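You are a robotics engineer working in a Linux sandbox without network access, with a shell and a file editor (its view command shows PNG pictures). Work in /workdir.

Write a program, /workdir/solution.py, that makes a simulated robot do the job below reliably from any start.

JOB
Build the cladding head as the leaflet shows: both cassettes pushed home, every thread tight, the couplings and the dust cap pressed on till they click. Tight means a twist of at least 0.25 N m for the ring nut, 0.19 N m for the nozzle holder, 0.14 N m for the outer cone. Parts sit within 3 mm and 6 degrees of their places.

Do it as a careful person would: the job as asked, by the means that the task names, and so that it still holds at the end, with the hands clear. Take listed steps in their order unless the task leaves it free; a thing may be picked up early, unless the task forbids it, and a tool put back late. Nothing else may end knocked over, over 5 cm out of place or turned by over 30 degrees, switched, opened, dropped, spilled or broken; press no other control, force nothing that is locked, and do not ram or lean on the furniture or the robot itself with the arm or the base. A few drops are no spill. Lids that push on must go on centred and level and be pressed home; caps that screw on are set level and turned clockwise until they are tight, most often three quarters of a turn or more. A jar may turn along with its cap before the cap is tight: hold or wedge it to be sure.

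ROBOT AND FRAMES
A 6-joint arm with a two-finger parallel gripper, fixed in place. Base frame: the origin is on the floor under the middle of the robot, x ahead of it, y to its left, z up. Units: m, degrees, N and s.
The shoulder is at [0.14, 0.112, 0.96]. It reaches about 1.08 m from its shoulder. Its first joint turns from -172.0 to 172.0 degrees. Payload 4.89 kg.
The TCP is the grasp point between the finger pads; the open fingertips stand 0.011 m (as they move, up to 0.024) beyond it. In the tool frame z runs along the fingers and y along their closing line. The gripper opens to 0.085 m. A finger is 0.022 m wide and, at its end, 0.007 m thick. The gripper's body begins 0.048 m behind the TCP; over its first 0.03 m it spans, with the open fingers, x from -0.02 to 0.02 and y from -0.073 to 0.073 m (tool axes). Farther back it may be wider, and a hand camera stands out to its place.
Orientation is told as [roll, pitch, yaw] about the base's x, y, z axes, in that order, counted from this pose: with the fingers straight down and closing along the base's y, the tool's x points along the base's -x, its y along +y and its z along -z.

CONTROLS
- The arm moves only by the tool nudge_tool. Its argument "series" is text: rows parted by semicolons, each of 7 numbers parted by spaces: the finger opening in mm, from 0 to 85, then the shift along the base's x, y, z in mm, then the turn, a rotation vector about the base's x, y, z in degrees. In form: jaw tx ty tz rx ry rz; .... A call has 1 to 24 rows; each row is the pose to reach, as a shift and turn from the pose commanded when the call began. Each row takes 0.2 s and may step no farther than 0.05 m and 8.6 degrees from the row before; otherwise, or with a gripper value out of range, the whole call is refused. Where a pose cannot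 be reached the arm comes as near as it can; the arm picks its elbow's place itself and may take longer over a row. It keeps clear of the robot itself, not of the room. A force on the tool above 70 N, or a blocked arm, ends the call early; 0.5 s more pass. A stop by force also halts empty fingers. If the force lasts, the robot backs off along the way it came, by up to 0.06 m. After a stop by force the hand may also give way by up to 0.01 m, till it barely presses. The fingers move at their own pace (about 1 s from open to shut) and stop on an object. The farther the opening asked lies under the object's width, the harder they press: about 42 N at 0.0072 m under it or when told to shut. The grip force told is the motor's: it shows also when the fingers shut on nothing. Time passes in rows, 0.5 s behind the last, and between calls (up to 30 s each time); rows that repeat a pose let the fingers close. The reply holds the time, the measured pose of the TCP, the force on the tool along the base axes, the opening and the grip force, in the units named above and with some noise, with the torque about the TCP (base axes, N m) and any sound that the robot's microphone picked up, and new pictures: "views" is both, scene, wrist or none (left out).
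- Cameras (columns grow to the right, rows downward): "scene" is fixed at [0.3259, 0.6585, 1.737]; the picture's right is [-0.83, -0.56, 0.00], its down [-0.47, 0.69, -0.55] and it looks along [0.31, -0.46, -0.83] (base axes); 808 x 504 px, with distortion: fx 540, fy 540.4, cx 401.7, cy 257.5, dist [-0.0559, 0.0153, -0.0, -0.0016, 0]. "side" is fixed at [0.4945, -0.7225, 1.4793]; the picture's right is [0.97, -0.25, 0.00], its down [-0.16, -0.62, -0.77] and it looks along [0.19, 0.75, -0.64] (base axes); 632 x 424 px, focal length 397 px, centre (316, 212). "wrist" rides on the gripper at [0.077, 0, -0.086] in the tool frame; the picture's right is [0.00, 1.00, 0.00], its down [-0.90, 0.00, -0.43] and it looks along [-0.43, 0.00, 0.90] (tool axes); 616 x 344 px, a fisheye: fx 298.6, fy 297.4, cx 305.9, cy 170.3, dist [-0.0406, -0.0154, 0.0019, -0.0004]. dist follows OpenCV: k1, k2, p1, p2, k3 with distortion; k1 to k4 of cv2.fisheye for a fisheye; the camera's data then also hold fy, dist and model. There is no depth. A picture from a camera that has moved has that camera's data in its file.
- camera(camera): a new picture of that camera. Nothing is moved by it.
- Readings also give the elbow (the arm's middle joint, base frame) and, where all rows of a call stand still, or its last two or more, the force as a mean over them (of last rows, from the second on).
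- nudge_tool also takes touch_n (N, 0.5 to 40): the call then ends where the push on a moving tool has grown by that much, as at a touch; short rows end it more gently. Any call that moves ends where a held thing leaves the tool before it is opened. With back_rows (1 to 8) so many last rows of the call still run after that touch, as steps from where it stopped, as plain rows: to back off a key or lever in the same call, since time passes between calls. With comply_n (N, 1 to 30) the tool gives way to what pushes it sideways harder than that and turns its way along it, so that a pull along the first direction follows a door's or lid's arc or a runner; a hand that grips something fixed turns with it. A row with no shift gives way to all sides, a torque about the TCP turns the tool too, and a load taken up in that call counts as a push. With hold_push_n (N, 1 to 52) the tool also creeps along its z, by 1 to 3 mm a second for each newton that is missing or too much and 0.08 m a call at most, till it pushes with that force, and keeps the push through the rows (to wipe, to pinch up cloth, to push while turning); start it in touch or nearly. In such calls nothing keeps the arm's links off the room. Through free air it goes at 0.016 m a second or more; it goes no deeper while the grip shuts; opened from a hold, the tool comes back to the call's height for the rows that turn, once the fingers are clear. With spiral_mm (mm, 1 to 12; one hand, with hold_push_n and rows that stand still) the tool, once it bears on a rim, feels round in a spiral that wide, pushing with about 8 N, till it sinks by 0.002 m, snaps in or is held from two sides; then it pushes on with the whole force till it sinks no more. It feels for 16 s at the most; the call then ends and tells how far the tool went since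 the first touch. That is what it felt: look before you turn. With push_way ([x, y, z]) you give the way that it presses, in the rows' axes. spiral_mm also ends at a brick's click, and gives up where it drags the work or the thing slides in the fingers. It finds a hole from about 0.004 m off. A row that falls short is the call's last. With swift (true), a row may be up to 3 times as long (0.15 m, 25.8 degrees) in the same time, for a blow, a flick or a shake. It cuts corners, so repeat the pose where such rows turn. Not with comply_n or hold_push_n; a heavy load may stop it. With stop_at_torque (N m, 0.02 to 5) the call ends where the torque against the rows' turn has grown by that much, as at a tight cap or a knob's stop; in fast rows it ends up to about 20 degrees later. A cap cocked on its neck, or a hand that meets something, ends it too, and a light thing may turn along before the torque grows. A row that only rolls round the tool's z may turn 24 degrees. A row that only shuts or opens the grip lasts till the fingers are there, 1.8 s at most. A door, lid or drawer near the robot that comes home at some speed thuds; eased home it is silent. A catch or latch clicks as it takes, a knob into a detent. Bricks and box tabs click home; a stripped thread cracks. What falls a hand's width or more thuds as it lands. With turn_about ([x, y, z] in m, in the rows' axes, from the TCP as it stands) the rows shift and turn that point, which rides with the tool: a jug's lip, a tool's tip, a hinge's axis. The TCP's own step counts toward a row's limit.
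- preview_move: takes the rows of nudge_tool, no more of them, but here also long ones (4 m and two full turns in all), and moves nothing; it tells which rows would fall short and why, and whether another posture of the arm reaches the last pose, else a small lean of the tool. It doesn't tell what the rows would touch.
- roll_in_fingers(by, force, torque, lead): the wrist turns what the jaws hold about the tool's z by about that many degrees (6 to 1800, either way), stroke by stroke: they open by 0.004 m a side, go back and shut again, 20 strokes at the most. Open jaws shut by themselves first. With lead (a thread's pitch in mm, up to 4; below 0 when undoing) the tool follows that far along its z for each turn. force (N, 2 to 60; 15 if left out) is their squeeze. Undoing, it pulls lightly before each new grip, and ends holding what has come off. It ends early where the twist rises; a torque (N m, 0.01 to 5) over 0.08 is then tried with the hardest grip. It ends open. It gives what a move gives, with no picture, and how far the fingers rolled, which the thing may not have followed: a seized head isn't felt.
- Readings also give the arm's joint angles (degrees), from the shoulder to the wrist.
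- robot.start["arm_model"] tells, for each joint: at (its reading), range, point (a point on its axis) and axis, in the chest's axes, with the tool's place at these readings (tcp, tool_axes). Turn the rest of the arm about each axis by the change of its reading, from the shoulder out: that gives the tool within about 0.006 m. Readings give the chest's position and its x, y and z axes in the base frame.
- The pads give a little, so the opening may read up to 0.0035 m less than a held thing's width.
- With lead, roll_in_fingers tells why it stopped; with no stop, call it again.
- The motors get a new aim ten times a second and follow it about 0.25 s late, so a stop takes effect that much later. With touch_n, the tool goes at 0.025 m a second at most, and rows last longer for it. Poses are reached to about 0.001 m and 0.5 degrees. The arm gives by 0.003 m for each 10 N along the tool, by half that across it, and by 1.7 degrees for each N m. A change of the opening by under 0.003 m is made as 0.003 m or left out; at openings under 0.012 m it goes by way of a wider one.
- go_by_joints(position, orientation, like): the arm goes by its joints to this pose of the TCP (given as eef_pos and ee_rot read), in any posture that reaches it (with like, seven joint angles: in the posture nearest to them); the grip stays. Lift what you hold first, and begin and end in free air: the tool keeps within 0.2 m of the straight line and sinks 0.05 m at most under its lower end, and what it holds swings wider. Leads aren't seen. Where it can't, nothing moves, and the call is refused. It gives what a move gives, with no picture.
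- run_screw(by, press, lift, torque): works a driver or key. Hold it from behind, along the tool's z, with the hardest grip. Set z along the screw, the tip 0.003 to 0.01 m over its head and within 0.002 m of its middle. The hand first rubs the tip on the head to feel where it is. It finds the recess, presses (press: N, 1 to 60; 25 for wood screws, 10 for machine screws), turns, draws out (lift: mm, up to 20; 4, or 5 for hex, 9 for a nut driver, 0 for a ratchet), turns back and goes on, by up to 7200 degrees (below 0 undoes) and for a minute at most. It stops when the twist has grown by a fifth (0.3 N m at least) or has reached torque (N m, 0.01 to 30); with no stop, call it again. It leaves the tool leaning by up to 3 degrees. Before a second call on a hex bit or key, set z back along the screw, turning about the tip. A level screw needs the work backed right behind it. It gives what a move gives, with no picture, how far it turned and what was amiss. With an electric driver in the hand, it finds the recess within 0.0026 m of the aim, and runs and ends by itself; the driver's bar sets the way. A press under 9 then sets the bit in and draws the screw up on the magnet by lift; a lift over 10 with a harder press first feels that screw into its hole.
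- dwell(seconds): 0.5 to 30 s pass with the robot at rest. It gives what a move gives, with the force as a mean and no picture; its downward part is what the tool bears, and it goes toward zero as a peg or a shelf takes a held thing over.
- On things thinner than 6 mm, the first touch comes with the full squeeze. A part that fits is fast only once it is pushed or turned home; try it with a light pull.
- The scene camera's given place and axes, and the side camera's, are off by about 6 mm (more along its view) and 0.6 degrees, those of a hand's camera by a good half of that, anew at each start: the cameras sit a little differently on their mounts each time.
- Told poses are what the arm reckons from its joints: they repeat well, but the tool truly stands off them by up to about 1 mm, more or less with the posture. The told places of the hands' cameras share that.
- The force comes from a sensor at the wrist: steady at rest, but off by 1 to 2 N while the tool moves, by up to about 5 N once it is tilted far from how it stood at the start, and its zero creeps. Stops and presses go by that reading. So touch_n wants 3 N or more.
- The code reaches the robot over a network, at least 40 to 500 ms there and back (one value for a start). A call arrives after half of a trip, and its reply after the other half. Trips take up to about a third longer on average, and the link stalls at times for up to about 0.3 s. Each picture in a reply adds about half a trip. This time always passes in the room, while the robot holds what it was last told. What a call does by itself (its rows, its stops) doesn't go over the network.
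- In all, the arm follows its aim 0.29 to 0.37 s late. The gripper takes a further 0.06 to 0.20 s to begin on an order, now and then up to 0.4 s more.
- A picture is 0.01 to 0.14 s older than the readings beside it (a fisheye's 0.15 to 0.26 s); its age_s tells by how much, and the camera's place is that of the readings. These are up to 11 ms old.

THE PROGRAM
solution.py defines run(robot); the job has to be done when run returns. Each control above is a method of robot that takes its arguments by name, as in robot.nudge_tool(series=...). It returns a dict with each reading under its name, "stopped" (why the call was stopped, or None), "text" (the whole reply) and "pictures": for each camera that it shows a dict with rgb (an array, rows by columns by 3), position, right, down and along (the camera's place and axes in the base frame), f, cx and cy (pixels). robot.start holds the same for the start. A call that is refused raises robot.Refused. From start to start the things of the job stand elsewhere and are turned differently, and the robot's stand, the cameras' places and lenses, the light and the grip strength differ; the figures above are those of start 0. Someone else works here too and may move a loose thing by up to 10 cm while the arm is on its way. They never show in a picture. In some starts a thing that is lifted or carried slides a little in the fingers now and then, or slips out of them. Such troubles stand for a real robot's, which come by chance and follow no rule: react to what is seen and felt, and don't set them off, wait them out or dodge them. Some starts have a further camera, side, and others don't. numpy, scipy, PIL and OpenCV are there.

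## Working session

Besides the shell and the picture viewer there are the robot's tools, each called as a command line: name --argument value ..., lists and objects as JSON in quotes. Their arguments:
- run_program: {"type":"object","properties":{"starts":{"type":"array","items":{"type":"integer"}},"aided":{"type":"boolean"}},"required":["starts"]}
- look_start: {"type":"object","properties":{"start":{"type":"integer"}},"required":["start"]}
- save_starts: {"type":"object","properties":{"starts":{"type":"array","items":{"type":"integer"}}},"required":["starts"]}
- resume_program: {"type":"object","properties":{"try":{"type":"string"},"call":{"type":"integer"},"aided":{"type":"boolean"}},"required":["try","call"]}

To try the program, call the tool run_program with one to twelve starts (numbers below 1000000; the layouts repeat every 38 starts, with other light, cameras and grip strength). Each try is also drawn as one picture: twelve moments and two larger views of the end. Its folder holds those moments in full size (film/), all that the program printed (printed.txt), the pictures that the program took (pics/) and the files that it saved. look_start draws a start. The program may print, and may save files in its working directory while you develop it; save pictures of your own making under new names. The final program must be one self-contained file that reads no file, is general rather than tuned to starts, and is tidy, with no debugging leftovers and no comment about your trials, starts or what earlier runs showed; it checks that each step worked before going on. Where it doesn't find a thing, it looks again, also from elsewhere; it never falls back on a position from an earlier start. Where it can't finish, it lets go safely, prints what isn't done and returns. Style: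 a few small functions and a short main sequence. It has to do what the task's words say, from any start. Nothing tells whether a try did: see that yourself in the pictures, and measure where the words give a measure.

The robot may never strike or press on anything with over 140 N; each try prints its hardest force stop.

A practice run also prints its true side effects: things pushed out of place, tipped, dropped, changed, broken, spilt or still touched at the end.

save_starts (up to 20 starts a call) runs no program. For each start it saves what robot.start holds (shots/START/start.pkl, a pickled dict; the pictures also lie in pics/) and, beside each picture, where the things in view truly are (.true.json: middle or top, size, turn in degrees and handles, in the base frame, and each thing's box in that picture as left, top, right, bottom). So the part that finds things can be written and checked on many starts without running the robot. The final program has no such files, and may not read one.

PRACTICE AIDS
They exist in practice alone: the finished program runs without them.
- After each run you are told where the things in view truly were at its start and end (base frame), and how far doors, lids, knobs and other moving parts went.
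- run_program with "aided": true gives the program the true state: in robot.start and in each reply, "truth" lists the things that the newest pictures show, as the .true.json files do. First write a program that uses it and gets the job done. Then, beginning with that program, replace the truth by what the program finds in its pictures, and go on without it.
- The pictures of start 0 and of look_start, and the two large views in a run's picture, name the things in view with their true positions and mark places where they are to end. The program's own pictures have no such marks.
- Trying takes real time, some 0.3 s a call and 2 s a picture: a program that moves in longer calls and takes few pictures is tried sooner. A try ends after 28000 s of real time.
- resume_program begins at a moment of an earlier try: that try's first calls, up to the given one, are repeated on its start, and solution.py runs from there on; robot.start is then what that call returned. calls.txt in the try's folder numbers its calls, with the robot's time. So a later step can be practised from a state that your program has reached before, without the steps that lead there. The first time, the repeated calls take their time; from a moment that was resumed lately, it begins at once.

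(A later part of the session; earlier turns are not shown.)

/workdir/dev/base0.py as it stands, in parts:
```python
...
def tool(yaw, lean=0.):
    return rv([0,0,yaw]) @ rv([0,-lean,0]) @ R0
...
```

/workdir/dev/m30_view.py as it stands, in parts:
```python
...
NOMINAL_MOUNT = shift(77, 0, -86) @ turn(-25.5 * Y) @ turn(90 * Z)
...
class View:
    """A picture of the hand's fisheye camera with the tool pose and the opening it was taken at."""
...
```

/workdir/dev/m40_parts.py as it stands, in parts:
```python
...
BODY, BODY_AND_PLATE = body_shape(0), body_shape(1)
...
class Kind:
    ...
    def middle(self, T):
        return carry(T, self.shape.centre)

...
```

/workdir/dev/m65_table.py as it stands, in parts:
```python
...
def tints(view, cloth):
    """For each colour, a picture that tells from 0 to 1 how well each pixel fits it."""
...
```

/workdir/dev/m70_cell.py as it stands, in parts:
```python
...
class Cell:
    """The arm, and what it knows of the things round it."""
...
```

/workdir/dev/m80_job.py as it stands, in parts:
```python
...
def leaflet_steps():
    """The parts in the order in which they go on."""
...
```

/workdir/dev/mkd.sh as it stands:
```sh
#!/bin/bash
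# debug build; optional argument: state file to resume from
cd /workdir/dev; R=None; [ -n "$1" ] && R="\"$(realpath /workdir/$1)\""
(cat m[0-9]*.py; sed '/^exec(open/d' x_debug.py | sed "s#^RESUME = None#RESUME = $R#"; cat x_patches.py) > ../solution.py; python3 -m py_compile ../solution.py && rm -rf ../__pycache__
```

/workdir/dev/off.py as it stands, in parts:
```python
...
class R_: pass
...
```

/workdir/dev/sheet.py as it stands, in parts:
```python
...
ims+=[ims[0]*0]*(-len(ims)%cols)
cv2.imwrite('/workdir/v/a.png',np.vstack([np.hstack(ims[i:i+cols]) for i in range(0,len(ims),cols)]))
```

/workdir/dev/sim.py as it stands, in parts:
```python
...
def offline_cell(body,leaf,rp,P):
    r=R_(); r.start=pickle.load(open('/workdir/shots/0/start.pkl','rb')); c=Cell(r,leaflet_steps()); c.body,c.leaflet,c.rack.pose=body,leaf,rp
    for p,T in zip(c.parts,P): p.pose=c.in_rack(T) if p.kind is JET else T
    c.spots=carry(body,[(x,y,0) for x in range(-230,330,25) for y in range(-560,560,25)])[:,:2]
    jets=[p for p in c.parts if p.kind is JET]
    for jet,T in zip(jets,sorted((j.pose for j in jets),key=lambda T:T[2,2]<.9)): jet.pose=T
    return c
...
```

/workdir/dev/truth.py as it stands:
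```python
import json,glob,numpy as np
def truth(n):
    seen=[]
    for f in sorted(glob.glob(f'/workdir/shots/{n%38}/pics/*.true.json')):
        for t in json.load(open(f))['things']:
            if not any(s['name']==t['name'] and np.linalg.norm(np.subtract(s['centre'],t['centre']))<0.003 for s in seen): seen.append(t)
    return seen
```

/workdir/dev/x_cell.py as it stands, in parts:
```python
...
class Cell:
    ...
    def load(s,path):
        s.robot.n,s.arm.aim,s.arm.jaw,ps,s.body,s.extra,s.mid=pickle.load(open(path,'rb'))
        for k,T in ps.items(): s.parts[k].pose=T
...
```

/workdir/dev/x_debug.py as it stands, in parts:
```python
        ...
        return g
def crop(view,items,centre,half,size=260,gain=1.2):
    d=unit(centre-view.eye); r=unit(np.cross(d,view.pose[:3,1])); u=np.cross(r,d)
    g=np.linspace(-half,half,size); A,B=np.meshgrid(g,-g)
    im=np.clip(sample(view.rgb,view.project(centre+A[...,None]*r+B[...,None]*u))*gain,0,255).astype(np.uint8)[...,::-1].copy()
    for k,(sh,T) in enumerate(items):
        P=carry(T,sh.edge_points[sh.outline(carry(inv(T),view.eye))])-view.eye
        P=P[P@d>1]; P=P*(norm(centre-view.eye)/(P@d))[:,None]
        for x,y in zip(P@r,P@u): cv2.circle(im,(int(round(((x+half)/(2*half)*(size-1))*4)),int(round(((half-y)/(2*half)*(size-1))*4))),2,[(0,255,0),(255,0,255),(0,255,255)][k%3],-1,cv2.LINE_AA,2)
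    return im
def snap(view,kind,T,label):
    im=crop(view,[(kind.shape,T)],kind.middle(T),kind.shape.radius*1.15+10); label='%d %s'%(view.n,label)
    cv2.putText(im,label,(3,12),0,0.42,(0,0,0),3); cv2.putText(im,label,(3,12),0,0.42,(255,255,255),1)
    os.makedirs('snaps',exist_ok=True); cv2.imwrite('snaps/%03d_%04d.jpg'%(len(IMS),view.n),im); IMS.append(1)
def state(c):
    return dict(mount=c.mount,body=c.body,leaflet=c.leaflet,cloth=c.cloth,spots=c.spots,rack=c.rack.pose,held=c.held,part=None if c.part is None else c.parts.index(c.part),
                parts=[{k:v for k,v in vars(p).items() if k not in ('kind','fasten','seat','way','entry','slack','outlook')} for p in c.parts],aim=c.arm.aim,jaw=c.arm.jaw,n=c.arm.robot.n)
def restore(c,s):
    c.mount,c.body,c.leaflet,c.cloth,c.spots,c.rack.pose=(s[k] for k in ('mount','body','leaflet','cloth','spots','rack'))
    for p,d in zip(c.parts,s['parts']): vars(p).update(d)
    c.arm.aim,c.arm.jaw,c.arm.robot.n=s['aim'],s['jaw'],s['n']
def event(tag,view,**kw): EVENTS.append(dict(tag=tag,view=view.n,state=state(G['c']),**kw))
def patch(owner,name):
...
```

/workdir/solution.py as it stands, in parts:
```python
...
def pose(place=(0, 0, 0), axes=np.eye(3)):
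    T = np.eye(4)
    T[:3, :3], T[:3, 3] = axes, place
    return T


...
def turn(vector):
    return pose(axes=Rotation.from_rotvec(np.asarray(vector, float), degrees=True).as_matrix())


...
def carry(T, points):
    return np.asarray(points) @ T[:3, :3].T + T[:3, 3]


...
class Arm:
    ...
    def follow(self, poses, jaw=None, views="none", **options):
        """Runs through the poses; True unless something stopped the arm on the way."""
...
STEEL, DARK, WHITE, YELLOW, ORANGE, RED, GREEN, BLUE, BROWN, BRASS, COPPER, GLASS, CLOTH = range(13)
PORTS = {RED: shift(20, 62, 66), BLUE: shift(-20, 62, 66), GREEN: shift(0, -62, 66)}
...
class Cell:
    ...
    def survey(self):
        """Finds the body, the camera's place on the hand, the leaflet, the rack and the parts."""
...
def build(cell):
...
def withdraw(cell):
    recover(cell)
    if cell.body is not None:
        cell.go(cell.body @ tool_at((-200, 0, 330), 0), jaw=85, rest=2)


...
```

```bash
cd /workdir/runs; sed -n '/== 2 red/,$p' 018_start1/trace.txt | cut -c1-200 | head -60; for s in 4 6 30; do echo "#### $s"; grep -B3 -A3 "TROUBLE.*stopped" 018_start$s/trace.txt | cut -c1-330; done
```

```text
== 2 red coupling call 58 t 183
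 PLAN 0.4s red coupling seat -0.20 -0.20 30u 60d w 16 open 30 from (522 -606 747.9 t90 h-14)
       [59] nudge  p [ 533.4 -608.9  818.1] gap 30.4/29.8 g 0 F [ 1.3 -1.5  1.5] 
  confirm red coupling [ 0.3  -0.23 -0.  ] [0.   0.   0.46] match 0.64 like 0.79
       [60] nudge  p [ 535.5 -608.6  788.3] gap 30.4/29.8 g 0 F [ 1.4 -1.5  1.4] 
       [61] nudge touch_n=6 p [ 534.3 -609.6  768.3] gap 30.4/29.8 g 0 F [ 1.1 -1.5  1.4] 
       [62] nudge  p [ 534.4 -609.5  768.5] gap 16.0/7.80 g 20 F [ 1.2 -1.3  1.6] 
       [63] nudge  p [ 534.2 -608.4  775.9] gap 16.0/7.80 g 20 F [ 1.4 -1.2  0.8] 
       [64] nudge  p [ 534.4 -608.1  818.1] gap 16.0/7.80 g 20 F [ 1.5 -1.6  0.3] 
       [65] nudge  p [ 703.9 -325.   888.8] gap 16.0/7.80 g 20 F [-1.5  4.4 -1.7] 
       [66] nudge  p [ 701.5 -323.9  855.2] gap 16.0/7.80 g 20 F [-1.7  4.4 -1.5] 
  in hand [-0.14 -0.05  0.31  0.09 -1.14 -0.15] match 0.67 
       [67] nudge  p [ 701.4 -323.8  843.3] gap 16.0/7.80 g 20 F [-1.4  4.4 -1.6] 
   left 14.0 [-0.45 -0.12 13.97 -0.23  0.   -0.21]
      ![68] nudge touch_n=4 p [ 701.8 -323.8  836.8] gap 16.0/7.80 g 20 F [-1.   4.4 -1.2] stopped in row 4: touch
   left 7.5 [-0.2   0.22  7.51 -0.23 -0.1  -0.21]
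      ![69] nudge hold_push_n=9 spiral_mm=3.5 p [ 703.4 -325.5  828.4] gap 16.0/7.80 g 20 F [-2.3  4.5 -0.5] the tool went since the first touch: [0.002, -0.002, -0.0062] | stopped in row 4: it sank a
   left -0.3 [ 3.03  0.27 -0.26 -0.57 -1.8  -1.03]
       [70] nudge  p [ 703.3 -325.5  828.3] gap 22.8/22.8 g 0 F [-1.7  4.5 -1.4] 
       [71] nudge  p [ 703.6 -325.3  865.3] gap 22.8/22.8 g 0 F [-1.6  4.4 -1.9] 
  seated red coupling 1.63 match 0.33
       [72] nudge  p [ 711.4 -342.3  886.6] gap 0.0/0.00 g 26 F [ 0.2 -0.1  0.8] 
       [73] nudge  p [ 712.2 -342.5  869.5] gap 0.0/0.00 g 26 F [ 0.2 -0.1  0.2] 
      ![74] nudge touch_n=4 p [ 711.9 -341.9  862.8] gap 0.0/0.00 g 22 F [ 0.  -0.1  0.9] stopped in row 6: touch
       [75] nudge  p [ 711.9 -342.   862.8] gap 0.0/0.00 g 22 F [-0.7  0.1  4.7] 
       [76] nudge  p [ 712.  -342.   862.8] gap 0.0/0.00 g 21 F [-0.8  0.4  6.7] 
       [77] nudge  p [ 712.  -342.1  862.7] gap 0.0/0.00 g 22 F [-1.4  1.   8.6] 
       [78] nudge  p [ 712.2 -342.3  862.7] gap 0.0/0.00 g 22 F [-2.1  1.1 12.6] 
       [79] nudge  p [ 712.4 -342.2  862.6] gap 0.0/0.00 g 21 F [-2.1 -0.4 14.1] 
       [80] nudge  p [ 712.6 -342.6  862.7] gap 0.0/0.00 g 22 F [-3.1  1.8 18.4] 
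       [81] nudge  p [ 712.9 -342.6  862.6] gap 0.0/0.00 g 22 F [-3.3  0.7 19.7] 
       [82] nudge  p [ 712.8 -342.6  862.5] gap 0.0/0.00 g 22 F [-2.4  0.3 23.5] 
       [83] nudge  p [ 712.9 -342.7  862.5] gap 0.0/0.00 g 22 F [-2.6  0.9 25.4] 
       [84] nudge  p [ 712.9 -342.9  862.4] gap 0.0/0.00 g 22 F [-3.2  1.6 28.9] 
       [85] nudge  p [ 713.  -343.   862.3] gap 0.0/0.00 g 22 F [-4.1  2.  31.2] 
       [86] nudge  p [ 712.2 -342.   863. ] gap 0.0/0.00 g 22 F [-0.2 -0.3  1.9] 
       [87] nudge  p [ 712.2 -341.9  868.7] gap 0.0/0.00 g 26 F [-0.4  0.  -0.1] 
      ![88] nudge touch_n=4 p [ 712.3 -342.3  863.1] gap 0.0/0.00 g 22 F [0.  0.1 0.8] stopped in row 6: touch
       [89] nudge  p [ 712.3 -342.4  863.1] gap 0.0/0.00 g 22 F [ 0.1 -0.3  4.7] 
       [90] nudge  p [ 712.3 -342.4  863.1] gap 0.0/0.00 g 22 F [-0.5  0.2  6.8] 
       [91] nudge  p [ 712.3 -342.5  863. ] gap 0.0/0.00 g 22 F [-1.   0.2  8.5] 
       [92] nudge  p [ 712.4 -342.8  862.9] gap 0.0/0.00 g 22 F [-1.5  0.6 12.3] 
       [93] nudge  p [ 712.6 -342.7  862.9] gap 0.0/0.00 g 22 F [-2.  -0.6 14.3] 
       [94] nudge  p [ 712.7 -342.9  862.5] gap 0.0/0.00 g 22 F [-0.7  0.5 17.8] 
       [95] nudge  p [ 712.9 -342.9  862.5] gap 0.0/0.00 g 22 F [-1.2 -0.2 19.9] 
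       [96] nudge  p [ 712.9 -343.   862.4] gap 0.0/0.00 g 22 F [-1.5  0.5 23.5] 
       [97] nudge  p [ 713.  -343.2  862.2] gap 0.0/0.00 g 21 F [-1.7  0.5 25.2] 
       [98] nudge  p [ 713.1 -343.3  862.2] gap 0.0/0.00 g 22 F [-2.1  1.1 27.4] 
       [99] nudge  p [ 713.2 -343.4  862.1] gap 0.0/0.00 g 22 F [-3.   1.9 31.7] 
       [100] nudge  p [ 713.1 -343.4  862. ] gap 0.0/0.00 g 22 F [-3.6  2.  33.3] 
       [101] nudge  p [ 713.3 -343.4  861.9] gap 0.0/0.00 g 22 F [-4.1  2.7 37.3] 
       [102] nudge  p [ 713.4 -343.4  861.8] gap 0.0/0.00 g 22 F [-4.5  3.1 39.5] 
       [103] nudge  p [ 713.5 -343.3  861.7] gap 0.0/0.00 g 22 F [-5.3  3.4 41.4] 
       [104] nudge  p [ 713.3 -343.4  861.7] gap 0.0/0.00 g 22 F [-3.8  3.2 44.8] 
       [105] nudge  p [ 712.5 -342.5  862.2] gap 0.0/0.00 g 21 F [ 0.2 -0.5  2.6] 
       [106] nudge  p [ 711.8 -342.3  897.1] gap 0.0/0.00 g 26 F [-0.6 -0.3 -0.5] 
       [107] nudge  p [ 512.2 -230.3 1069.2] gap 84.8/85.0 g 0 F [ 0.7 -0.3 -0.4] 
#### 4
       [146] nudge  p [663.  521.9 773.3] gap 51.9/44.0 g 37 F [ 0.6 -0.3 -0.8] 
       [147] nudge  p [662.8 521.9 815.1] gap 51.9/44.0 g 37 F [ 0.7 -0.2 -1. ] 
      ![148] nudge  p [702.  463.7 989.8] gap 44.4/44.0 g 0 F [ 0.2  0.1 -0.1] heard: thud | stopped in row 7: the held thing left the tool; the commanded pose is now the measured one
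  TROUBLE Trouble('the arm was stopped on its way')
  LOST insulator ring
       [149] nudge  p [658.8 493.2 924.5] gap 85.3/85.0 g 0 F [0.  0.7 0. ] 
       [150] nudge  p [659.7 433.3 925.1] gap 85.3/85.0 g 0 F [-0.1  1.1 -0.3] 
--
       [181] nudge  p [644.7 626.1 772.2] gap 45.6/38.0 g 38 F [-0.3  0.6 -1.1] 
       [182] nudge  p [644.1 626.  814.4] gap 45.6/38.0 g 38 F [ 0.2  0.2 -0.8] 
      ![183] nudge  p [660.5 604.9 990.3] gap 37.9/38.0 g 0 F [-0.1  0.3 -0.7] heard: thud | stopped in row 6: the held thing left the tool; the commanded pose is now the measured one
  TROUBLE Trouble('the arm was stopped on its way')
  LOST spacer ring
       [184] nudge  p [613.5 626.8 924.8] gap 85.3/85.0 g 0 F [ 0.   0.5 -0.3] 
       [185] nudge  p [623.5 568.1 924.5] gap 85.3/85.0 g 0 F [-0.5  1.2  0.1] 
#### 6
       [294] nudge  p [610.8 190.1 773.6] gap 30.0/22.0 g 32 F [ 0.4  0.3 -0.9] 
       [295] nudge  p [610.3 189.9 815.2] gap 30.0/22.0 g 33 F [0.3 0.  0. ] 
      ![296] nudge  p [620.9 191.3 994.3] gap 21.8/22.0 g 0 F [-0.9 -0.2 -0.2] heard: thud | stopped in row 5: the held thing left the tool; the commanded pose is now the measured one
  TROUBLE Trouble('the arm was stopped on its way')
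  LOST outer cone
       [297] nudge  p [588.  231.5 924.9] gap 85.0/85.0 g 0 F [ 0.3 -0.1 -0.1] 
       [298] nudge  p [572.5 175.  924.5] gap 85.0/85.0 g 0 F [-0.2  0.6  0.1] 
--
       [334] nudge  p [ 535.6 -112.7  790.8] gap 14.0/6.20 g 22 F [ 0.   0.1 -0.4] 
       [335] nudge  p [ 535.3 -112.8  832.8] gap 14.0/6.20 g 22 F [ 0.   0.2 -0.1] 
      ![336] nudge  p [ 659.8  -22.1 1065.9] gap 6.2/6.20 g 0 F [ 0.2 -0.2  0. ] heard: thud | stopped in row 11: the held thing left the tool; the commanded pose is now the measured one
  TROUBLE Trouble('the arm was stopped on its way')
  LOST powder jet
       [337] nudge  p [643.7  27.9 924.8] gap 84.6/85.0 g 0 F [ 0.3 -0.7  0.4] 
       [338] nudge  p [608.4 -20.5 924.9] gap 84.6/85.0 g 0 F [0.2 0.4 0.1] 
#### 30
       [191] nudge  p [665.5  89.3 772.7] gap 55.8/48.0 g 31 F [-1.3  0.7  0.9] 
       [192] nudge  p [665.8  89.6 814.6] gap 55.8/48.0 g 31 F [-1.3  0.3  0.3] 
      ![193] nudge  p [667.7  88.5 976.1] gap 47.9/48.0 g 0 F [-0.8  0.3  2.4] heard: thud | stopped in row 5: the held thing left the tool; the commanded pose is now the measured one
  TROUBLE Trouble('the arm was stopped on its way')
  LOST cooling jacket
       [194] nudge  p [642.9 134.8 924.9] gap 85.3/85.0 g 0 F [-0.3  0.3  0.1] 
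       [195] nudge  p [615.5  80.9 925. ] gap 85.3/85.0 g 0 F [0.1 0.3 0.1] 
--
       [215] nudge  p [688.3 392.8 772.7] gap 45.6/38.0 g 32 F [-0.3  0.7 -0.6] 
       [216] nudge  p [688.3 392.9 814.4] gap 45.6/38.0 g 31 F [ 0.3  0.3 -0.5] 
      ![217] nudge  p [688.9 392.7 985.8] gap 37.7/38.0 g 0 F [-0.1 -0.2 -0.4] heard: thud | stopped in row 5: the held thing left the tool; the commanded pose is now the measured one
  TROUBLE Trouble('the arm was stopped on its way')
  LOST spacer ring
       [218] nudge  p [647.4 424.9 924.5] gap 85.3/85.0 g 0 F [ 0.3  0.7 -0.1] 
       [219] nudge  p [645.2 365.2 925.3] gap 85.3/85.0 g 0 F [-0.2  0.1  0. ] 
--
       [360] nudge  p [ 615.1 -266.4  790.9] gap 13.6/6.20 g 23 F [-0.7  1.5  0.3] 
       [361] nudge  p [ 615.  -266.6  832.8] gap 13.6/6.20 g 23 F [-0.9  0.6 -0.1] 
      ![362] nudge  p [ 703.  -126.9 1053.4] gap 6.1/6.20 g 0 F [-0.2  0.7  0.5] heard: thud | stopped in row 11: the held thing left the tool; the commanded pose is now the measured one
  TROUBLE Trouble('the arm was stopped on its way')
  LOST powder jet
       [363] nudge  p [695.  -75.4 924.9] gap 85.3/85.0 g 0 F [0.2 0.8 1. ] 
       [364] nudge  p [ 651.8 -116.9  925.1] gap 85.3/85.0 g 0 F [0.5 1.3 0.8] 
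--
       [405] nudge  p [ 861.1 -197.8  776.5] gap 12.9/6.20 g 32 F [ 0.6  1.1 -0.8] 
       [406] nudge  p [ 860.9 -197.8  819. ] gap 12.9/6.20 g 32 F [ 0.1  1.  -0.7] 
      ![407] nudge  p [730.2 113.1 931.3] gap 6.1/6.20 g 0 F [-2.4  2.2  2.9] stopped in row 24: the held thing left the tool; the commanded pose is now the measured one
  TROUBLE Trouble('the arm was stopped on its way')
  LOST powder jet
       [408] nudge  p [ 692.5  113.7 1041.4] gap 85.3/85.0 g 0 F [-0.7  1.5  0.5] 
       [409] nudge  p [677.5 113.8 924.8] gap 85.3/85.0 g 0 F [-0.2  0.9  0.7] 
```

```bash
cd /workdir/runs; for s in 4 6 30; do echo "#### $s"; grep -E "TROUBLE|LOST|SEARCHED|PLAN|^==" 018_start$s/trace.txt | awk '/TROUBLE/{print prev; c=5} c>0{print; c--} {prev=$0}' | cut -c1-170; done; for s in 1 14 22; do echo "#### $s"; grep -E "TROUBLE|LOST|SEARCHED" 018_start$s/trace.txt; done
```

```text
#### 4
 PLAN 1.0s insulator ring seat 0.06 0.06 35u 35u w 52 open 66 from (658 525 745.0 t0 h0)
  TROUBLE Trouble('the arm was stopped on its way')
  LOST insulator ring
  SEARCHED insulator ring (660 524 745.0 t0 h-0)
 PLAN 1.1s insulator ring seat 0.06 0.06 35u 35u w 52 open 66 from (660 524 745.0 t0 h-0)
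== 6 cooling jacket call 164 t 428
 PLAN 0.1s spacer ring seat 0.86 0.86 0d 0u w 46 open 60 from (645 626 745.0 t0 h0)
  TROUBLE Trouble('the arm was stopped on its way')
  LOST spacer ring
  SEARCHED spacer ring (650 629 745.0 t0 h-1)
 PLAN 0.1s spacer ring seat 0.86 0.86 0d 0u w 46 open 60 from (650 629 745.0 t0 h-1)
== 8 jet carrier call 197 t 518
#### 6
 PLAN 5.4s red coupling ASIDE (635 -210 747.9 t90 h115) -1.47 -1.47 20d 20d w 16 open 23 from (709 239 747.9 t90 h135)
  TROUBLE Changed('the red coupling lies differently')
 PLAN 5.9s red coupling ASIDE (635 -210 747.9 t90 h115) -1.29 -1.29 20d 20d w 16 open 23 from (712 237 747.9 t90 h140)
 PLAN 0.3s window cassette seat 0.96 0.96 5d 5d w 14 open 28 from (603 396 747.5 t0 h39)
== 2 red coupling call 72 t 215
 PLAN 0.3s red coupling seat 0.09 0.09 45d 45u w 16 open 30 from (639 -207 747.9 t90 h114)
 PLAN 0.1s outer cone seat 0.98 0.98 0d 0d w 30 open 44 from (611 190 758.4 t0 h169)
  TROUBLE Trouble('the arm was stopped on its way')
  LOST outer cone
  SEARCHED outer cone (636 130 751.6 t110 h-77)
 PLAN 0.5s outer cone ASIDE (610 190 758.4 t0 h169) -1.67 -1.17 50d 60u w 30 open 44 from (636 130 751.6 t110 h-77)
 PLAN 0.1s outer cone seat 0.98 0.98 0d 0d w 30 open 44 from (610 190 758.4 t0 h169)
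 PLAN 0.3s powder jet seat 1.18 1.18 10u 5d w 14 open 28 from (539 -115 763.8 t0 h0)
  TROUBLE Trouble('the arm was stopped on its way')
  LOST powder jet
  SEARCHED powder jet (664 -39 747.1 t90 h28)
 PLAN 1.8s powder jet seat -2.02 -2.02 20d 63u w 14 open 28 from (664 -39 747.1 t90 h28)
== 15 powder jet call 353 t 1264
#### 30
  LOST red coupling
  TROUBLE Changed('the red coupling is not where it was')
  SEARCHED red coupling (822 -447 747.9 t90 h-50)
 PLAN 0.5s red coupling ASIDE (585 -10 747.9 t90 h-136) -0.46 1.11 0u 0d w 16 open 30 from (822 -447 747.9 t90 h-50)
 PLAN 0.1s red coupling seat 0.04 0.04 45d 45u w 16 open 30 from (584 -10 747.9 t90 h-134)
== 3 blue coupling call 91 t 252
 PLAN 1.1s cooling jacket seat 0.52 0.52 35u 35u w 56 open 70 from (668 94 751.0 t0 h-0)
  TROUBLE Trouble('the arm was stopped on its way')
  LOST cooling jacket
  SEARCHED cooling jacket (691 89 751.0 t0 h1)
 PLAN 1.1s cooling jacket seat 0.43 0.43 35u 35u w 56 open 70 from (691 89 751.0 t0 h1)
== 7 spacer ring call 210 t 576
 PLAN 0.1s spacer ring seat 0.86 0.86 0d 0u w 46 open 60 from (688 392 745.0 t0 h0)
  TROUBLE Trouble('the arm was stopped on its way')
  LOST spacer ring
  SEARCHED spacer ring (697 387 745.0 t0 h0)
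 PLAN 0.1s spacer ring seat 0.86 0.86 0d 0u w 46 open 60 from (697 387 745.0 t0 h0)
== 8 jet carrier call 231 t 632
 PLAN 0.4s powder jet seat 1.12 1.12 10d 5u w 14 open 28 from (612 -264 763.8 t0 h-0)
  TROUBLE Trouble('the arm was stopped on its way')
  LOST powder jet
  SEARCHED powder jet (680 -160 747.1 t90 h73)
 PLAN 0.1s powder jet seat -1.20 -1.20 20d 56u w 14 open 28 from (680 -160 747.1 t90 h73)
== 17 powder jet call 378 t 1387
  LOST powder jet
  TROUBLE Trouble('the powder jet was missed')
  SEARCHED powder jet (850 -202 747.1 t90 h48)
 PLAN 0.5s powder jet seat -1.25 -1.25 20d 56u w 14 open 28 from (850 -202 747.1 t90 h48)
  LOST powder jet
  LOST powder jet
  TROUBLE Trouble('the powder jet was missed')
  SEARCHED powder jet (852 -208 747.1 t90 h49)
 PLAN 0.4s powder jet seat -1.25 -1.25 20d 56u w 14 open 28 from (852 -208 747.1 t90 h49)
 PLAN 0.4s powder jet seat -1.25 -1.25 20d 56u w 14 open 28 from (852 -208 747.1 t90 h49)
  TROUBLE Trouble('the arm was stopped on its way')
  LOST powder jet
  SEARCHED powder jet (820 24 747.1 t90 h-118)
#### 1
#### 14
#### 22
```

```bash
cd /workdir/runs; grep -h -B1 -E "CHANGED" 018_start*/trace.txt | grep "in hand" | awk '{print}' | cut -c1-120 | head -70; sed -n '/^== 17/,$p' 018_start30/trace.txt | grep -v "^       \[" | cut -c1-200
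```

```text
  in hand [-1.63  0.02 -0.92  0.    1.61  0.  ] match 0.40 CHANGED
  in hand [ 1.32 -0.   -2.23 -0.03  0.6  -0.06] match 0.70 CHANGED
  in hand [ 1.07  0.05 -2.31 -0.14 -0.98 -0.  ] match 0.70 CHANGED
  in hand [ 0.32  0.1  -0.02 -0.04  4.45  0.01] match 0.62 CHANGED
  in hand [-0.94 -0.   -1.85 -0.   -0.06  0.  ] match 0.87 CHANGED
  in hand [ 1.36  0.08 -2.26 -0.14  1.47 -0.22] match 0.75 CHANGED
  in hand [ 0.9   0.06 -1.81 -0.18 -1.02 -0.  ] match 0.72 CHANGED
  in hand [-0.13  0.13  0.22  0.08  4.56 -0.02] match 0.55 CHANGED
  in hand [-0.42  0.01  0.43  0.02  5.03  0.02] match 0.52 CHANGED
  in hand [-1.47  0.02  1.73 -0.01 -1.63  0.  ] match 0.80 CHANGED
  in hand [-1.48 -0.02  3.85 -0.06  1.91  0.  ] match 0.77 CHANGED
  in hand [ 0.81  0.12 -2.06 -0.12 -0.66 -0.  ] match 0.73 CHANGED
  in hand [-0.99  0.24  1.64 -0.01 -1.19  0.  ] match 0.61 CHANGED
  in hand [-0.65 -0.02  2.09  0.13 -0.9  -0.51] match 0.22 CHANGED
  in hand [ 1.41  0.03  2.42  0.13 -2.32 -3.31] match 0.67 CHANGED
  in hand [-1.05  0.27  1.71 -0.01 -1.31  0.  ] match 0.79 CHANGED
  in hand [-0.84  0.21  4.2  -0.07  0.77 -0.01] match 0.68 CHANGED
  in hand [ 0.84  0.26 -2.33  0.02 -1.08  0.  ] match 0.71 CHANGED
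  in hand [0.84 0.12 4.59 0.02 1.26 0.01] match 0.47 CHANGED
  in hand [-0.31  0.01 -1.6  -0.01 -5.54 -0.06] match 0.46 CHANGED
  in hand [-0.78  0.14 -0.08 -0.    4.76 -0.  ] match 0.61 CHANGED
  in hand [-1.08  0.13  1.6  -0.02 -0.92 -0.  ] match 0.57 CHANGED
  in hand [-1.55  0.14  1.27 -0.05  0.71  0.  ] match 0.67 CHANGED
  in hand [-0.28  0.17 -0.29  0.03 -4.15  0.1 ] match 0.60 CHANGED
== 17 powder jet call 378 t 1387
 PLAN 0.4s powder jet seat -1.25 -1.25 20d 56u w 14 open 28 from (856 -198 747.1 t90 h49)
  confirm powder jet [ 0.93  0.66 -0.  ] [ 0.   -0.    0.48] match 0.61 like 0.80
      ![384] nudge  p [ 865.5 -187.3  768.7] gap 11.6/6.20 g 2 F [0.9 1.2 1.2] stopped in row 2: the held thing left the tool; the commanded pose is now the measured one
  LOST powder jet
  TROUBLE Trouble('the powder jet was missed')
  SEARCHED powder jet (850 -202 747.1 t90 h48)
 PLAN 0.5s powder jet seat -1.25 -1.25 20d 56u w 14 open 28 from (850 -202 747.1 t90 h48)
  confirm powder jet [ 0.81  0.62 -0.  ] [ 0.   -0.    1.03] match 0.59 like 0.80
      ![394] nudge  p [ 860.3 -190.7  772.8] gap 2.7/6.20 g 2 F [0.6 2.1 1.3] stopped in row 2: the held thing left the tool; the commanded pose is now the measured one
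  LOST powder jet
  TROUBLE Trouble('the powder jet was missed')
  SEARCHED powder jet (852 -208 747.1 t90 h49)
 PLAN 0.4s powder jet seat -1.25 -1.25 20d 56u w 14 open 28 from (852 -208 747.1 t90 h49)
  confirm powder jet [ 0.85  0.46 -0.  ] [-0.    0.    0.68] match 0.55 like 0.81
      ![407] nudge  p [730.2 113.1 931.3] gap 6.1/6.20 g 0 F [-2.4  2.2  2.9] stopped in row 24: the held thing left the tool; the commanded pose is now the measured one
  TROUBLE Trouble('the arm was stopped on its way')
  LOST powder jet
  SEARCHED powder jet (820 24 747.1 t90 h-118)
```

```bash
cd /workdir; cat >> dev/off.py <<'EOF'
_s=open('/workdir/dev/x_debug.py').read(); exec(_s[_s.index('def crop'):_s.index('def snap')]); exec(_s[_s.index('def restore'):_s.index('def event')])
class Run:
    def __init__(s,name):
        s.d=glob.glob(f'/workdir/runs/{name}')[0]; s.events=pickle.load(open(s.d+'/events.pkl','rb')); s.v={e['view']:e for e in s.events if e['tag']=='view'}
        s.last=[e for e in s.events if 'state' in e][-1]['state']
    def cell(s,state):
        if isinstance(state,int): state=pickle.load(open(f'{s.d}/state{state}.pkl','rb'))
        r=R_(); r.start=pickle.load(open('/workdir/shots/0/start.pkl','rb')); c=Cell(r,leaflet_steps()); restore(c,state)
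        c.held=state['held']; c.part=None if state['part'] is None else c.parts[state['part']]; return c
    def view(s,n,tint=False):
        p=json.load(open(f'{s.d}/pics/{n:03d}_wrist.json')); p['rgb']=cv2.imread(f'{s.d}/pics/{n:03d}_wrist.png')[...,::-1]
        v=View(p,s.v[n]['tool'],s.v[n]['gap'],s.last['mount']); v.n=n
        if tint: v.tints=tints(v,s.last['cloth'])
        return v
def label(im,t): cv2.putText(im,t,(3,12),0,0.42,(0,0,0),3); cv2.putText(im,t,(3,12),0,0.42,(255,255,255),1); return im
def show(ims,cols=6):
    ims=list(ims); ims+=[ims[0]*0]*(-len(ims)%cols); cv2.imwrite('/workdir/v/a.png',np.vstack([np.hstack(ims[i:i+cols]) for i in range(0,len(ims),cols)]))
EOF
cat > /tmp/a.py <<'EOF'
exec(open('/workdir/dev/off.py').read())
ims=[]
for name,ns in (('018_start1',(66,71)),('017_start0',(67,72))):
    r=Run(name)
    for e in r.events:
        if e['view'] in ns and e['tag'] in('hand','seated'):
            v=r.view(e['view']); c=r.cell(e['state']); p=c.parts[2]; T=v.tool@c.held if e['tag']=='hand' else p.pose
            ims+= [crop(v,[],p.kind.middle(T),35,380),crop(v,[(p.kind.shape,T),(BODY,c.body)],p.kind.middle(T),35,380)]
show(ims,4)
EOF
OMP_NUM_THREADS=1 python3 /tmp/a.py; grep -h -A4 -E "touch_n=4 .*gap 1[56]" runs/018_start*/trace.txt | grep -E "left|spiral" | cut -c1-190 | head -90 | paste - - - | sed 's/nudge hold_push_n=9 spiral_mm=3.5//; s/the tool went since the first touch//' | cut -c1-260 | head -30
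```

```text
   left 7.5 [-0.2   0.22  7.51 -0.23 -0.1  -0.21]	      ![69]  p [ 703.4 -325.5  828.4] gap 16.0/7.80 g 20 F [-2.3  4.5 -0.5] : [0.002, -0.002, -0.0062] | stopped in row 4:	   left -0.3 [ 3.03  0.27 -0.26 -0.57 -1.8  -1.03]
   left 6.0 [-0.51  0.09  6.01 -0.07 -0.1   0.26]	      ![58]  p [789.9 328.3 831.7] gap 16.1/7.80 g 20 F [-1.2  0.6  0.8] : [-0.0002, -0.0006, -0.0063] | stopped in row 4:	   left -2.4 [ 0.75 -0.46 -2.38  0.56 -1.11 -1.42]
   left 8.2 [ 0.01 -0.28  8.18  0.28  0.09  0.18]	      ![85]  p [734.1 306.5 832. ] gap 16.1/7.80 g 23 F [ 1.2 -0.7  1.4] : [-0.0012, -0.0005, -0.0053] | stopped in row 4:	   left 0.7 [ 0.28  0.33  0.73  0.22 -2.51  0.7 ]
   left 5.0 [-0.04  0.06  5.02 -0.2  -0.11  0.23]	      ![110]  p [785.2 170.  831.5] gap 16.1/7.80 g 23 F [1.3 1.4 3.9] : [0.0004, -0.001, -0.0053] | stopped in row 4: it 	   left -0.0 [-0.14 -0.07 -0.04 -0.12 -1.91  0.01]
   left -0.3 [-0.39 -0.05 -0.32  0.3  -0.39 -0.14]	   left -0.3 [-0.39 -0.05 -0.32  0.3  -0.39 -0.14]	   left 7.6 [ 0.27 -0.13  7.6   0.15 -0.01  0.19]
      ![56]  p [826.7 366.2 834. ] gap 16.1/7.80 g 25 F [-0.1  0.3  1.7] : [-0.0009, 0.0, -0.005] | stopped in row 4: it s	   left 0.8 [ 1.01 -0.02  0.78  0.74 -2.02  0.14]	   left 4.1 [0.18 0.16 4.06 0.26 0.3  0.17]
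      ![83]  p [784.3 355.9 828.2] gap 16.1/7.80 g 24 F [0.7 1.7 2.5] : [-0.0014, -0.0006, -0.0063] | stopped in row 4: it	   left 0.7 [ 1.3   0.23  0.73  0.58 -4.4   0.21]	   left 6.4 [ 0.1  -0.15  6.41  0.06  0.1   0.48]
      ![109]  p [834.8 223.3 829.8] gap 16.1/7.80 g 25 F [-0.3 -1.4  0.8] : [-0.0002, 0.0017, -0.0064] | stopped in row 4:	   left -2.2 [ 2.97 -0.65 -2.17  0.74 -1.7   0.04]	   left 5.5 [-0.02  0.02  5.54  0.2  -0.2   0.04]
      ![246]  p [824.7 299.9 950. ] gap 16.1/8.00 g 26 F [0.2 1.  1.9] : [-0.001, -0.0002, 0.0] | stopped in row 4: it san	   left 0.0 [ 0.47 -0.26  0.04 -0.29  0.7   0.04]	   left 4.7 [-0.68  0.19  4.65  0.17  0.01 -0.06]
      ![76]  p [792.6 232.5 831.6] gap 16.0/7.80 g 21 F [ 1.   2.  -1.5] : [-0.0018, 0.0003, -0.0077] | stopped in row 4: 	   left -1.5 [ 0.47 -1.2  -1.52  0.85 -2.7  -0.13]	   left 5.0 [ 0.01  0.05  4.99  0.04 -0.03  0.55]
      ![117]  p [753.4 230.3 830. ] gap 16.0/7.80 g 21 F [4.7 4.6 7. ] : [-0.0008, -0.0006, -0.0087]	   left -4.0 [ 1.71 -0.71 -4.01  0.57 -1.83 -0.37]	   left 5.5 [-0.43 -0.07  5.52  0.12 -0.1  -0.25]
      ![159]  p [784.7  72.  829.6] gap 16.0/7.80 g 21 F [1.1 0.4 3.7] : [-0.0003, 0.0011, -0.007] | stopped in row 4: it 	   left -2.7 [ 1.42  0.35 -2.71 -0.44 -1.72  3.34]	   left 6.2 [-0.12 -0.11  6.16 -0.1   0.01  0.15]
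      ![302]  p [773.5 149.6 950.1] gap 16.0/8.00 g 32 F [0.8 1.2 1.7] : [-0.0009, -0.0006, 0.0001] | stopped in row 4: it	   left 0.2 [ 0.57  0.44  0.16 -0.2   0.91  0.25]	   left 6.9 [-0.16 -0.31  6.87  0.07  0.21  0.1 ]
      ![72]  p [789.5 382.  831. ] gap 16.0/7.80 g 39 F [-1.  -0.3  1.7] : [-0.0002, 0.001, -0.0056] | stopped in row 4: i	   left -0.3 [-0.2   0.21 -0.26  0.   -1.79 -0.17]	   left 6.6 [-0.25 -0.09  6.6  -0.11  0.   -0.16]
      ![98]  p [748.5 380.3 831.8] gap 16.0/7.80 g 26 F [-0.9  0.2  2.1] : [-0.0012, -0.0008, -0.0056] | stopped in row 4:	   left -1.3 [ 0.98 -0.57 -1.26  0.92 -1.3   0.12]	   left 5.9 [ 0.06 -0.02  5.87  0.29  0.2  -0.17]
      ![126]  p [785.3 220.3 830.6] gap 16.0/7.80 g 26 F [2.4 0.4 2.8] : [0.0003, -0.001, -0.0053] | stopped in row 4: it 	   left -0.4 [-0.06 -0.1  -0.42  0.12 -1.8  -0.31]	   left -1.0 [-0.17  0.13 -1.05 -0.11  0.2   0.24]
   left -1.0 [-0.17  0.13 -1.05 -0.11  0.2   0.24]	   left 6.2 [-0.01  0.03  6.24 -0.01  0.1  -0.05]	      ![83]  p [790.1 383.  830.7] gap 16.0/7.80 g 19 F [-2.4 -2.4  1.6] : [0.0001, 0.0018, -0.0065] | stopped in row 4: i
   left -2.0 [-0.72  0.55 -1.95 -1.03 -1.91  1.47]	   left 5.2 [ 0.18 -0.11  5.19  0.25  0.   -0.12]	      ![129]  p [749.3 379.9 831.4] gap 16.0/7.80 g 22 F [ 0.7 -0.6  1.8] : [-0.0005, -0.0006, -0.0063] | stopped in row 4
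   left -2.0 [ 0.81 -0.74 -2.01  0.86 -0.91 -1.28]	   left 5.7 [-0.12  0.05  5.67 -0.45 -0.17 -0.14]	      ![154]  p [783.6 222.6 830.4] gap 16.0/7.80 g 22 F [ 0.9  3.2 -0.7] : [0.0002, 0.0001, -0.0071] | stopped in row 4: 
   left -3.1 [ 1.74  0.4  -3.05 -0.76 -2.9   2.4 ]	   left 0.1 [-0.41 -0.13  0.1  -0.2   0.2   0.11]	   left 0.1 [-0.41 -0.13  0.1  -0.2   0.2   0.11]Traceback (most recent call last):
  File "/tmp/a.py", line 7, in <module>
    v=r.view(e['view']); c=r.cell(e['state']); p=c.parts[2]; T=v.tool@c.held if e['tag']=='hand' else p.pose
  File "<string>", line 38, in view
FileNotFoundError: [Errno 2] No such file or directory: '/workdir/runs/018_start1/pics/066_wrist.json'
```

View /workdir/v/a.png

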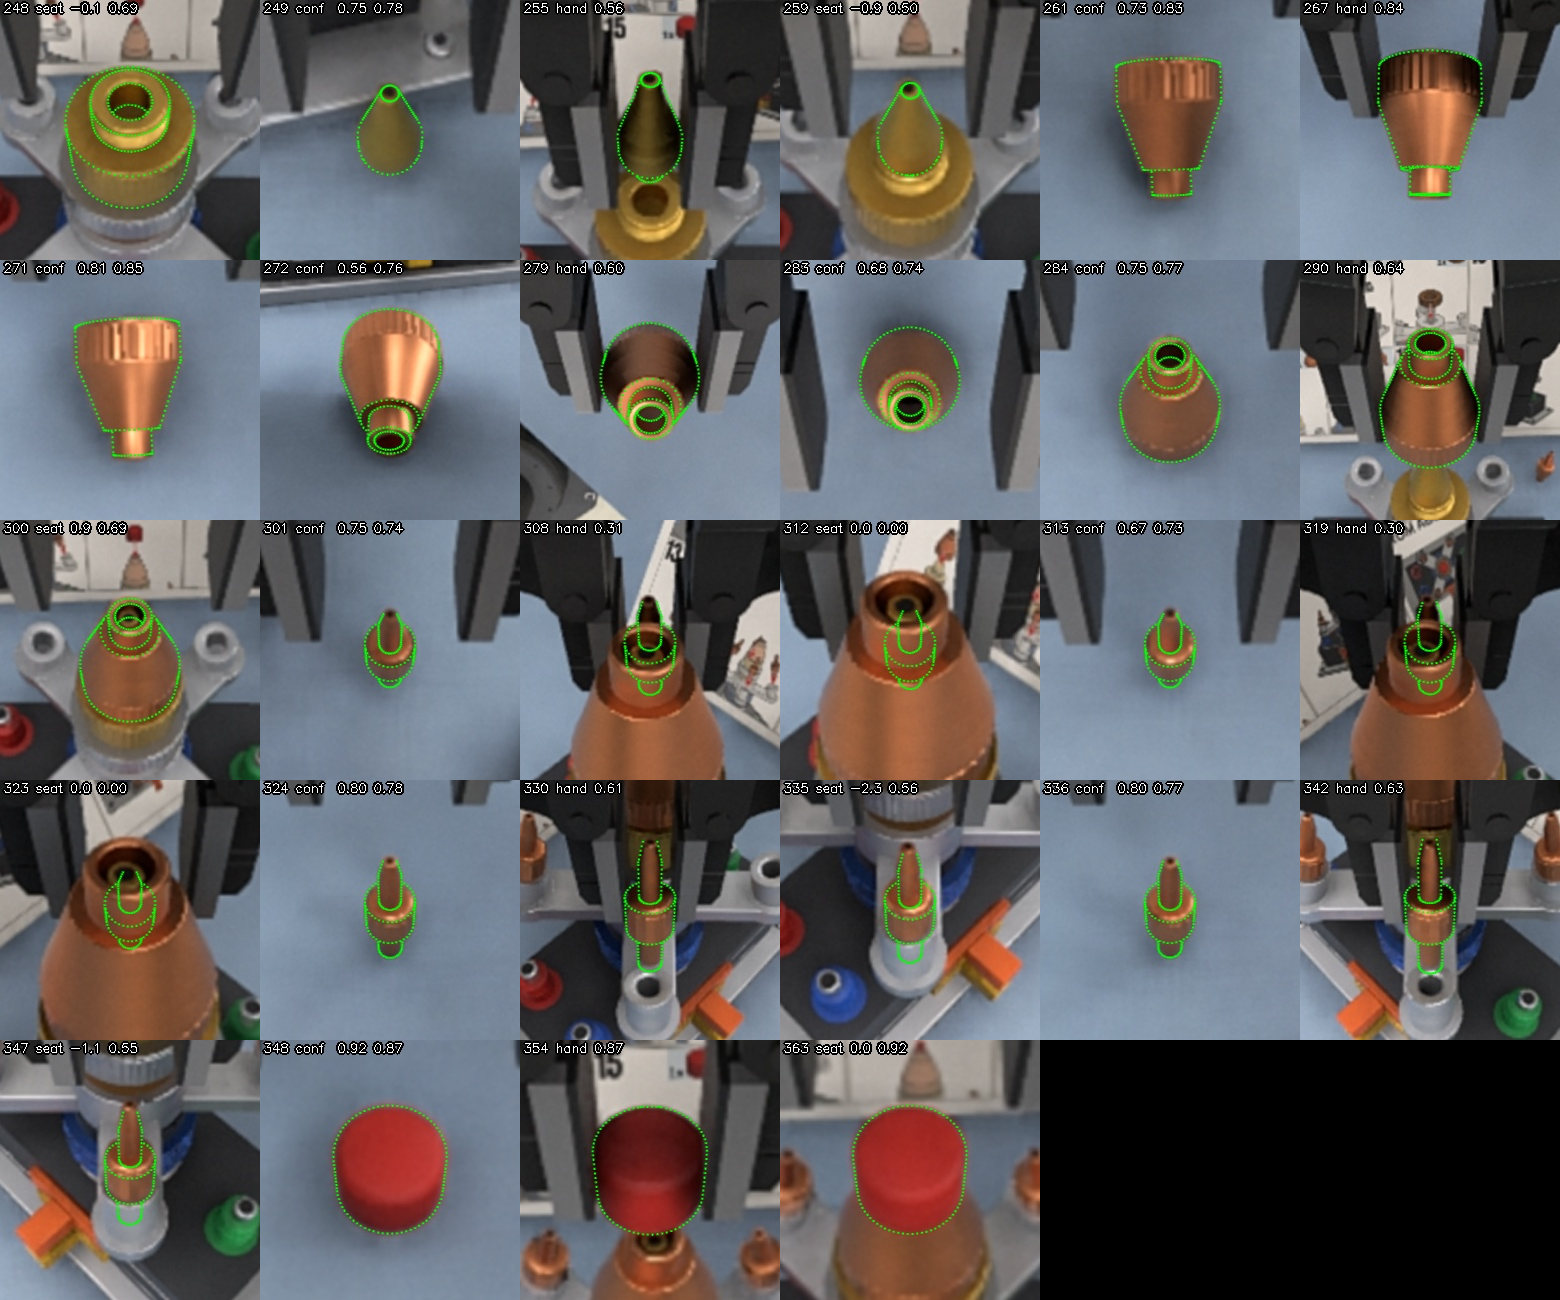

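```bash
cd /workdir/runs; ls 018_start1/pics | grep png | tr '\n' ' '; echo; ls 017_start0/pics | grep png | tr '\n' ' '; echo; ls 018_start4/pics | grep -c png;  du -sh 018_start4
```

```text
000_scene.png 000_side.png 000_wrist.png 001_wrist.png 002_wrist.png 004_wrist.png 005_wrist.png 007_wrist.png 008_wrist.png 012_wrist.png 015_wrist.png 016_wrist.png 017_wrist.png 019_wrist.png 020_wrist.png 022_wrist.png 032_wrist.png 037_wrist.png 040_wrist.png 048_wrist.png 059_wrist.png 060_wrist.png 068_wrist.png 077_wrist.png 078_wrist.png 087_wrist.png 093_wrist.png 
000_scene.png 000_side.png 000_wrist.png 001_wrist.png 002_wrist.png 004_wrist.png 005_wrist.png 007_wrist.png 008_wrist.png 012_wrist.png 013_wrist.png 015_wrist.png 016_wrist.png 018_wrist.png 019_wrist.png 021_wrist.png 029_wrist.png 035_wrist.png 038_wrist.png 045_wrist.png 056_wrist.png 059_wrist.png 068_wrist.png 079_wrist.png 080_wrist.png 089_wrist.png 095_wrist.png 113_wrist.png 121_wrist.png 127_wrist.png 143_wrist.png 149_wrist.png 155_wrist.png 171_wrist.png 178_wrist.png 184_wrist.png 186_wrist.png 194_wrist.png 199_wrist.png 201_wrist.png 207_wrist.png 212_wrist.png 213_wrist.png 219_wrist.png 224_wrist.png 225_wrist.png 231_wrist.png 236_wrist.png 237_wrist.png 243_wrist.png 249_wrist.png 250_wrist.png 257_wrist.png 274_wrist.png 275_wrist.png 282_wrist.png 294_wrist.png 295_wrist.png 301_wrist.png 305_wrist.png 307_wrist.png 314_wrist.png 318_wrist.png 319_wrist.png 326_wrist.png 330_wrist.png 331_wrist.png 338_wrist.png 349_wrist.png 350_wrist.png 358_wrist.png 362_wrist.png 363_wrist.png 369_wrist.png 373_wrist.png 374_wrist.png 381_wrist.png 386_wrist.png 387_wrist.png 393_wrist.png 398_wrist.png 399_wrist.png 406_wrist.png 415_wrist.png 
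89
33M	018_start4
```

```bash
cd /workdir; python3 - <<'EOF'
s=open('dev/off.py').read()
s=s.replace("""p=json.load(open(f'{s.d}/pics/{n:03d}_wrist.json')); p['rgb']=cv2.imread(f'{s.d}/pics/{n:03d}_wrist.png')[...,::-1]""",
"""fs=sorted(glob.glob(s.d+'/pics/*_wrist.json'),key=lambda f:int(f.split('/')[-1].split('_')[0]))[1:]; eye=(s.v[n]['tool']@NOMINAL_MOUNT)[:3,3]; k=sorted(s.v).index(n)
        f=min(fs[max(0,k-3):k+12],key=lambda f:norm(1000*np.array(json.load(open(f))['position'])-eye)+.3*abs(fs.index(f)-k)); p=json.load(open(f)); p['rgb']=cv2.imread(f[:-4]+'png')[...,::-1]""")
open('dev/off.py','w').write(s)
EOF
OMP_NUM_THREADS=1 python3 /tmp/a.py; tail -3 runs/017_start0/calls.txt
```

```text
362 1421.6 s nudge_tool
363 1424.1 s nudge_tool
364 1428.3 s nudge_tool
```

View /workdir/v/a.png

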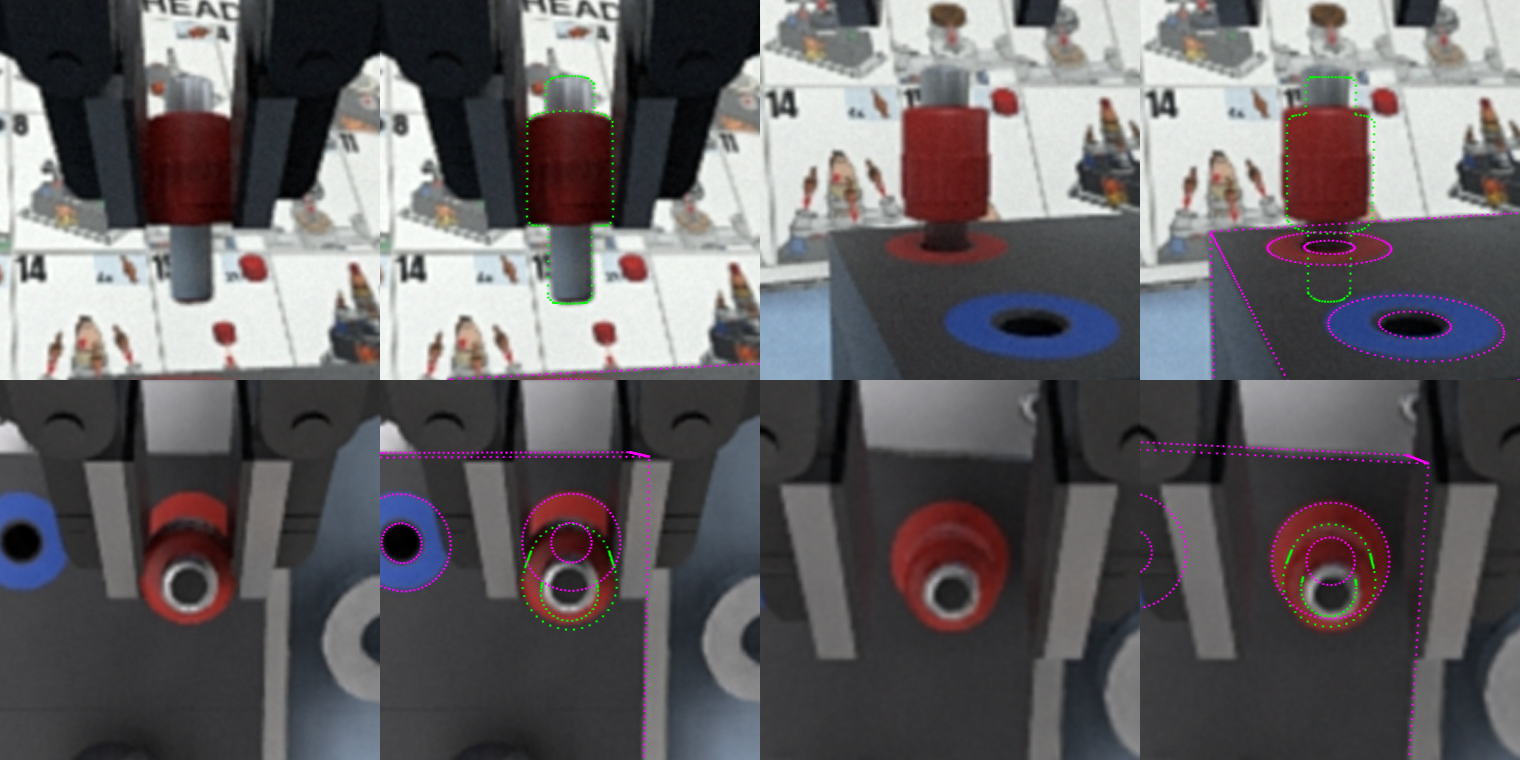

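```bash
cd /workdir/dev; cat > mkx.sh <<'EOF'
#!/bin/bash
# experiment build: state file, experiment file (defines exp(c))
cd /workdir/dev; ./mkd.sh $1; (cat $2; echo; echo "def build(c): G['c']=c; c.survey(); exp(c)"; echo "def withdraw(c): pass") >> ../solution.py; python3 -m py_compile ../solution.py && rm -rf ../__pycache__
EOF
chmod +x mkx.sh
cat > e1.py <<'EOF'
def exp(c):
    a=c.arm; a.aim=a.pose; a.jaw=0; a.clicked=False; T=a.pose
    port=carry(c.body,PORTS[RED][:3,3]); print(port, T[:3,3])
    ring=[pose(r*turn(k*45*Z)[:3,0])@T for r in (.7,1.4,2.1) for k in range(8)]
    a.follow([T]*6,hold_push_n=22); T=a.pose
    for r in (1,2,3):
        T=pose((port-a.pose[:3,3])*(1,1,0))@a.pose
        a.follow([pose(r*turn(k*30*Z)[:3,0])@T for k in range(13)]+[T],hold_push_n=24)
        if a.clicked: break
    print(open('trace.txt').read())
EOF
./mkx.sh runs/018_start1/state2.pkl e1.py
```

```text
(no output)
```

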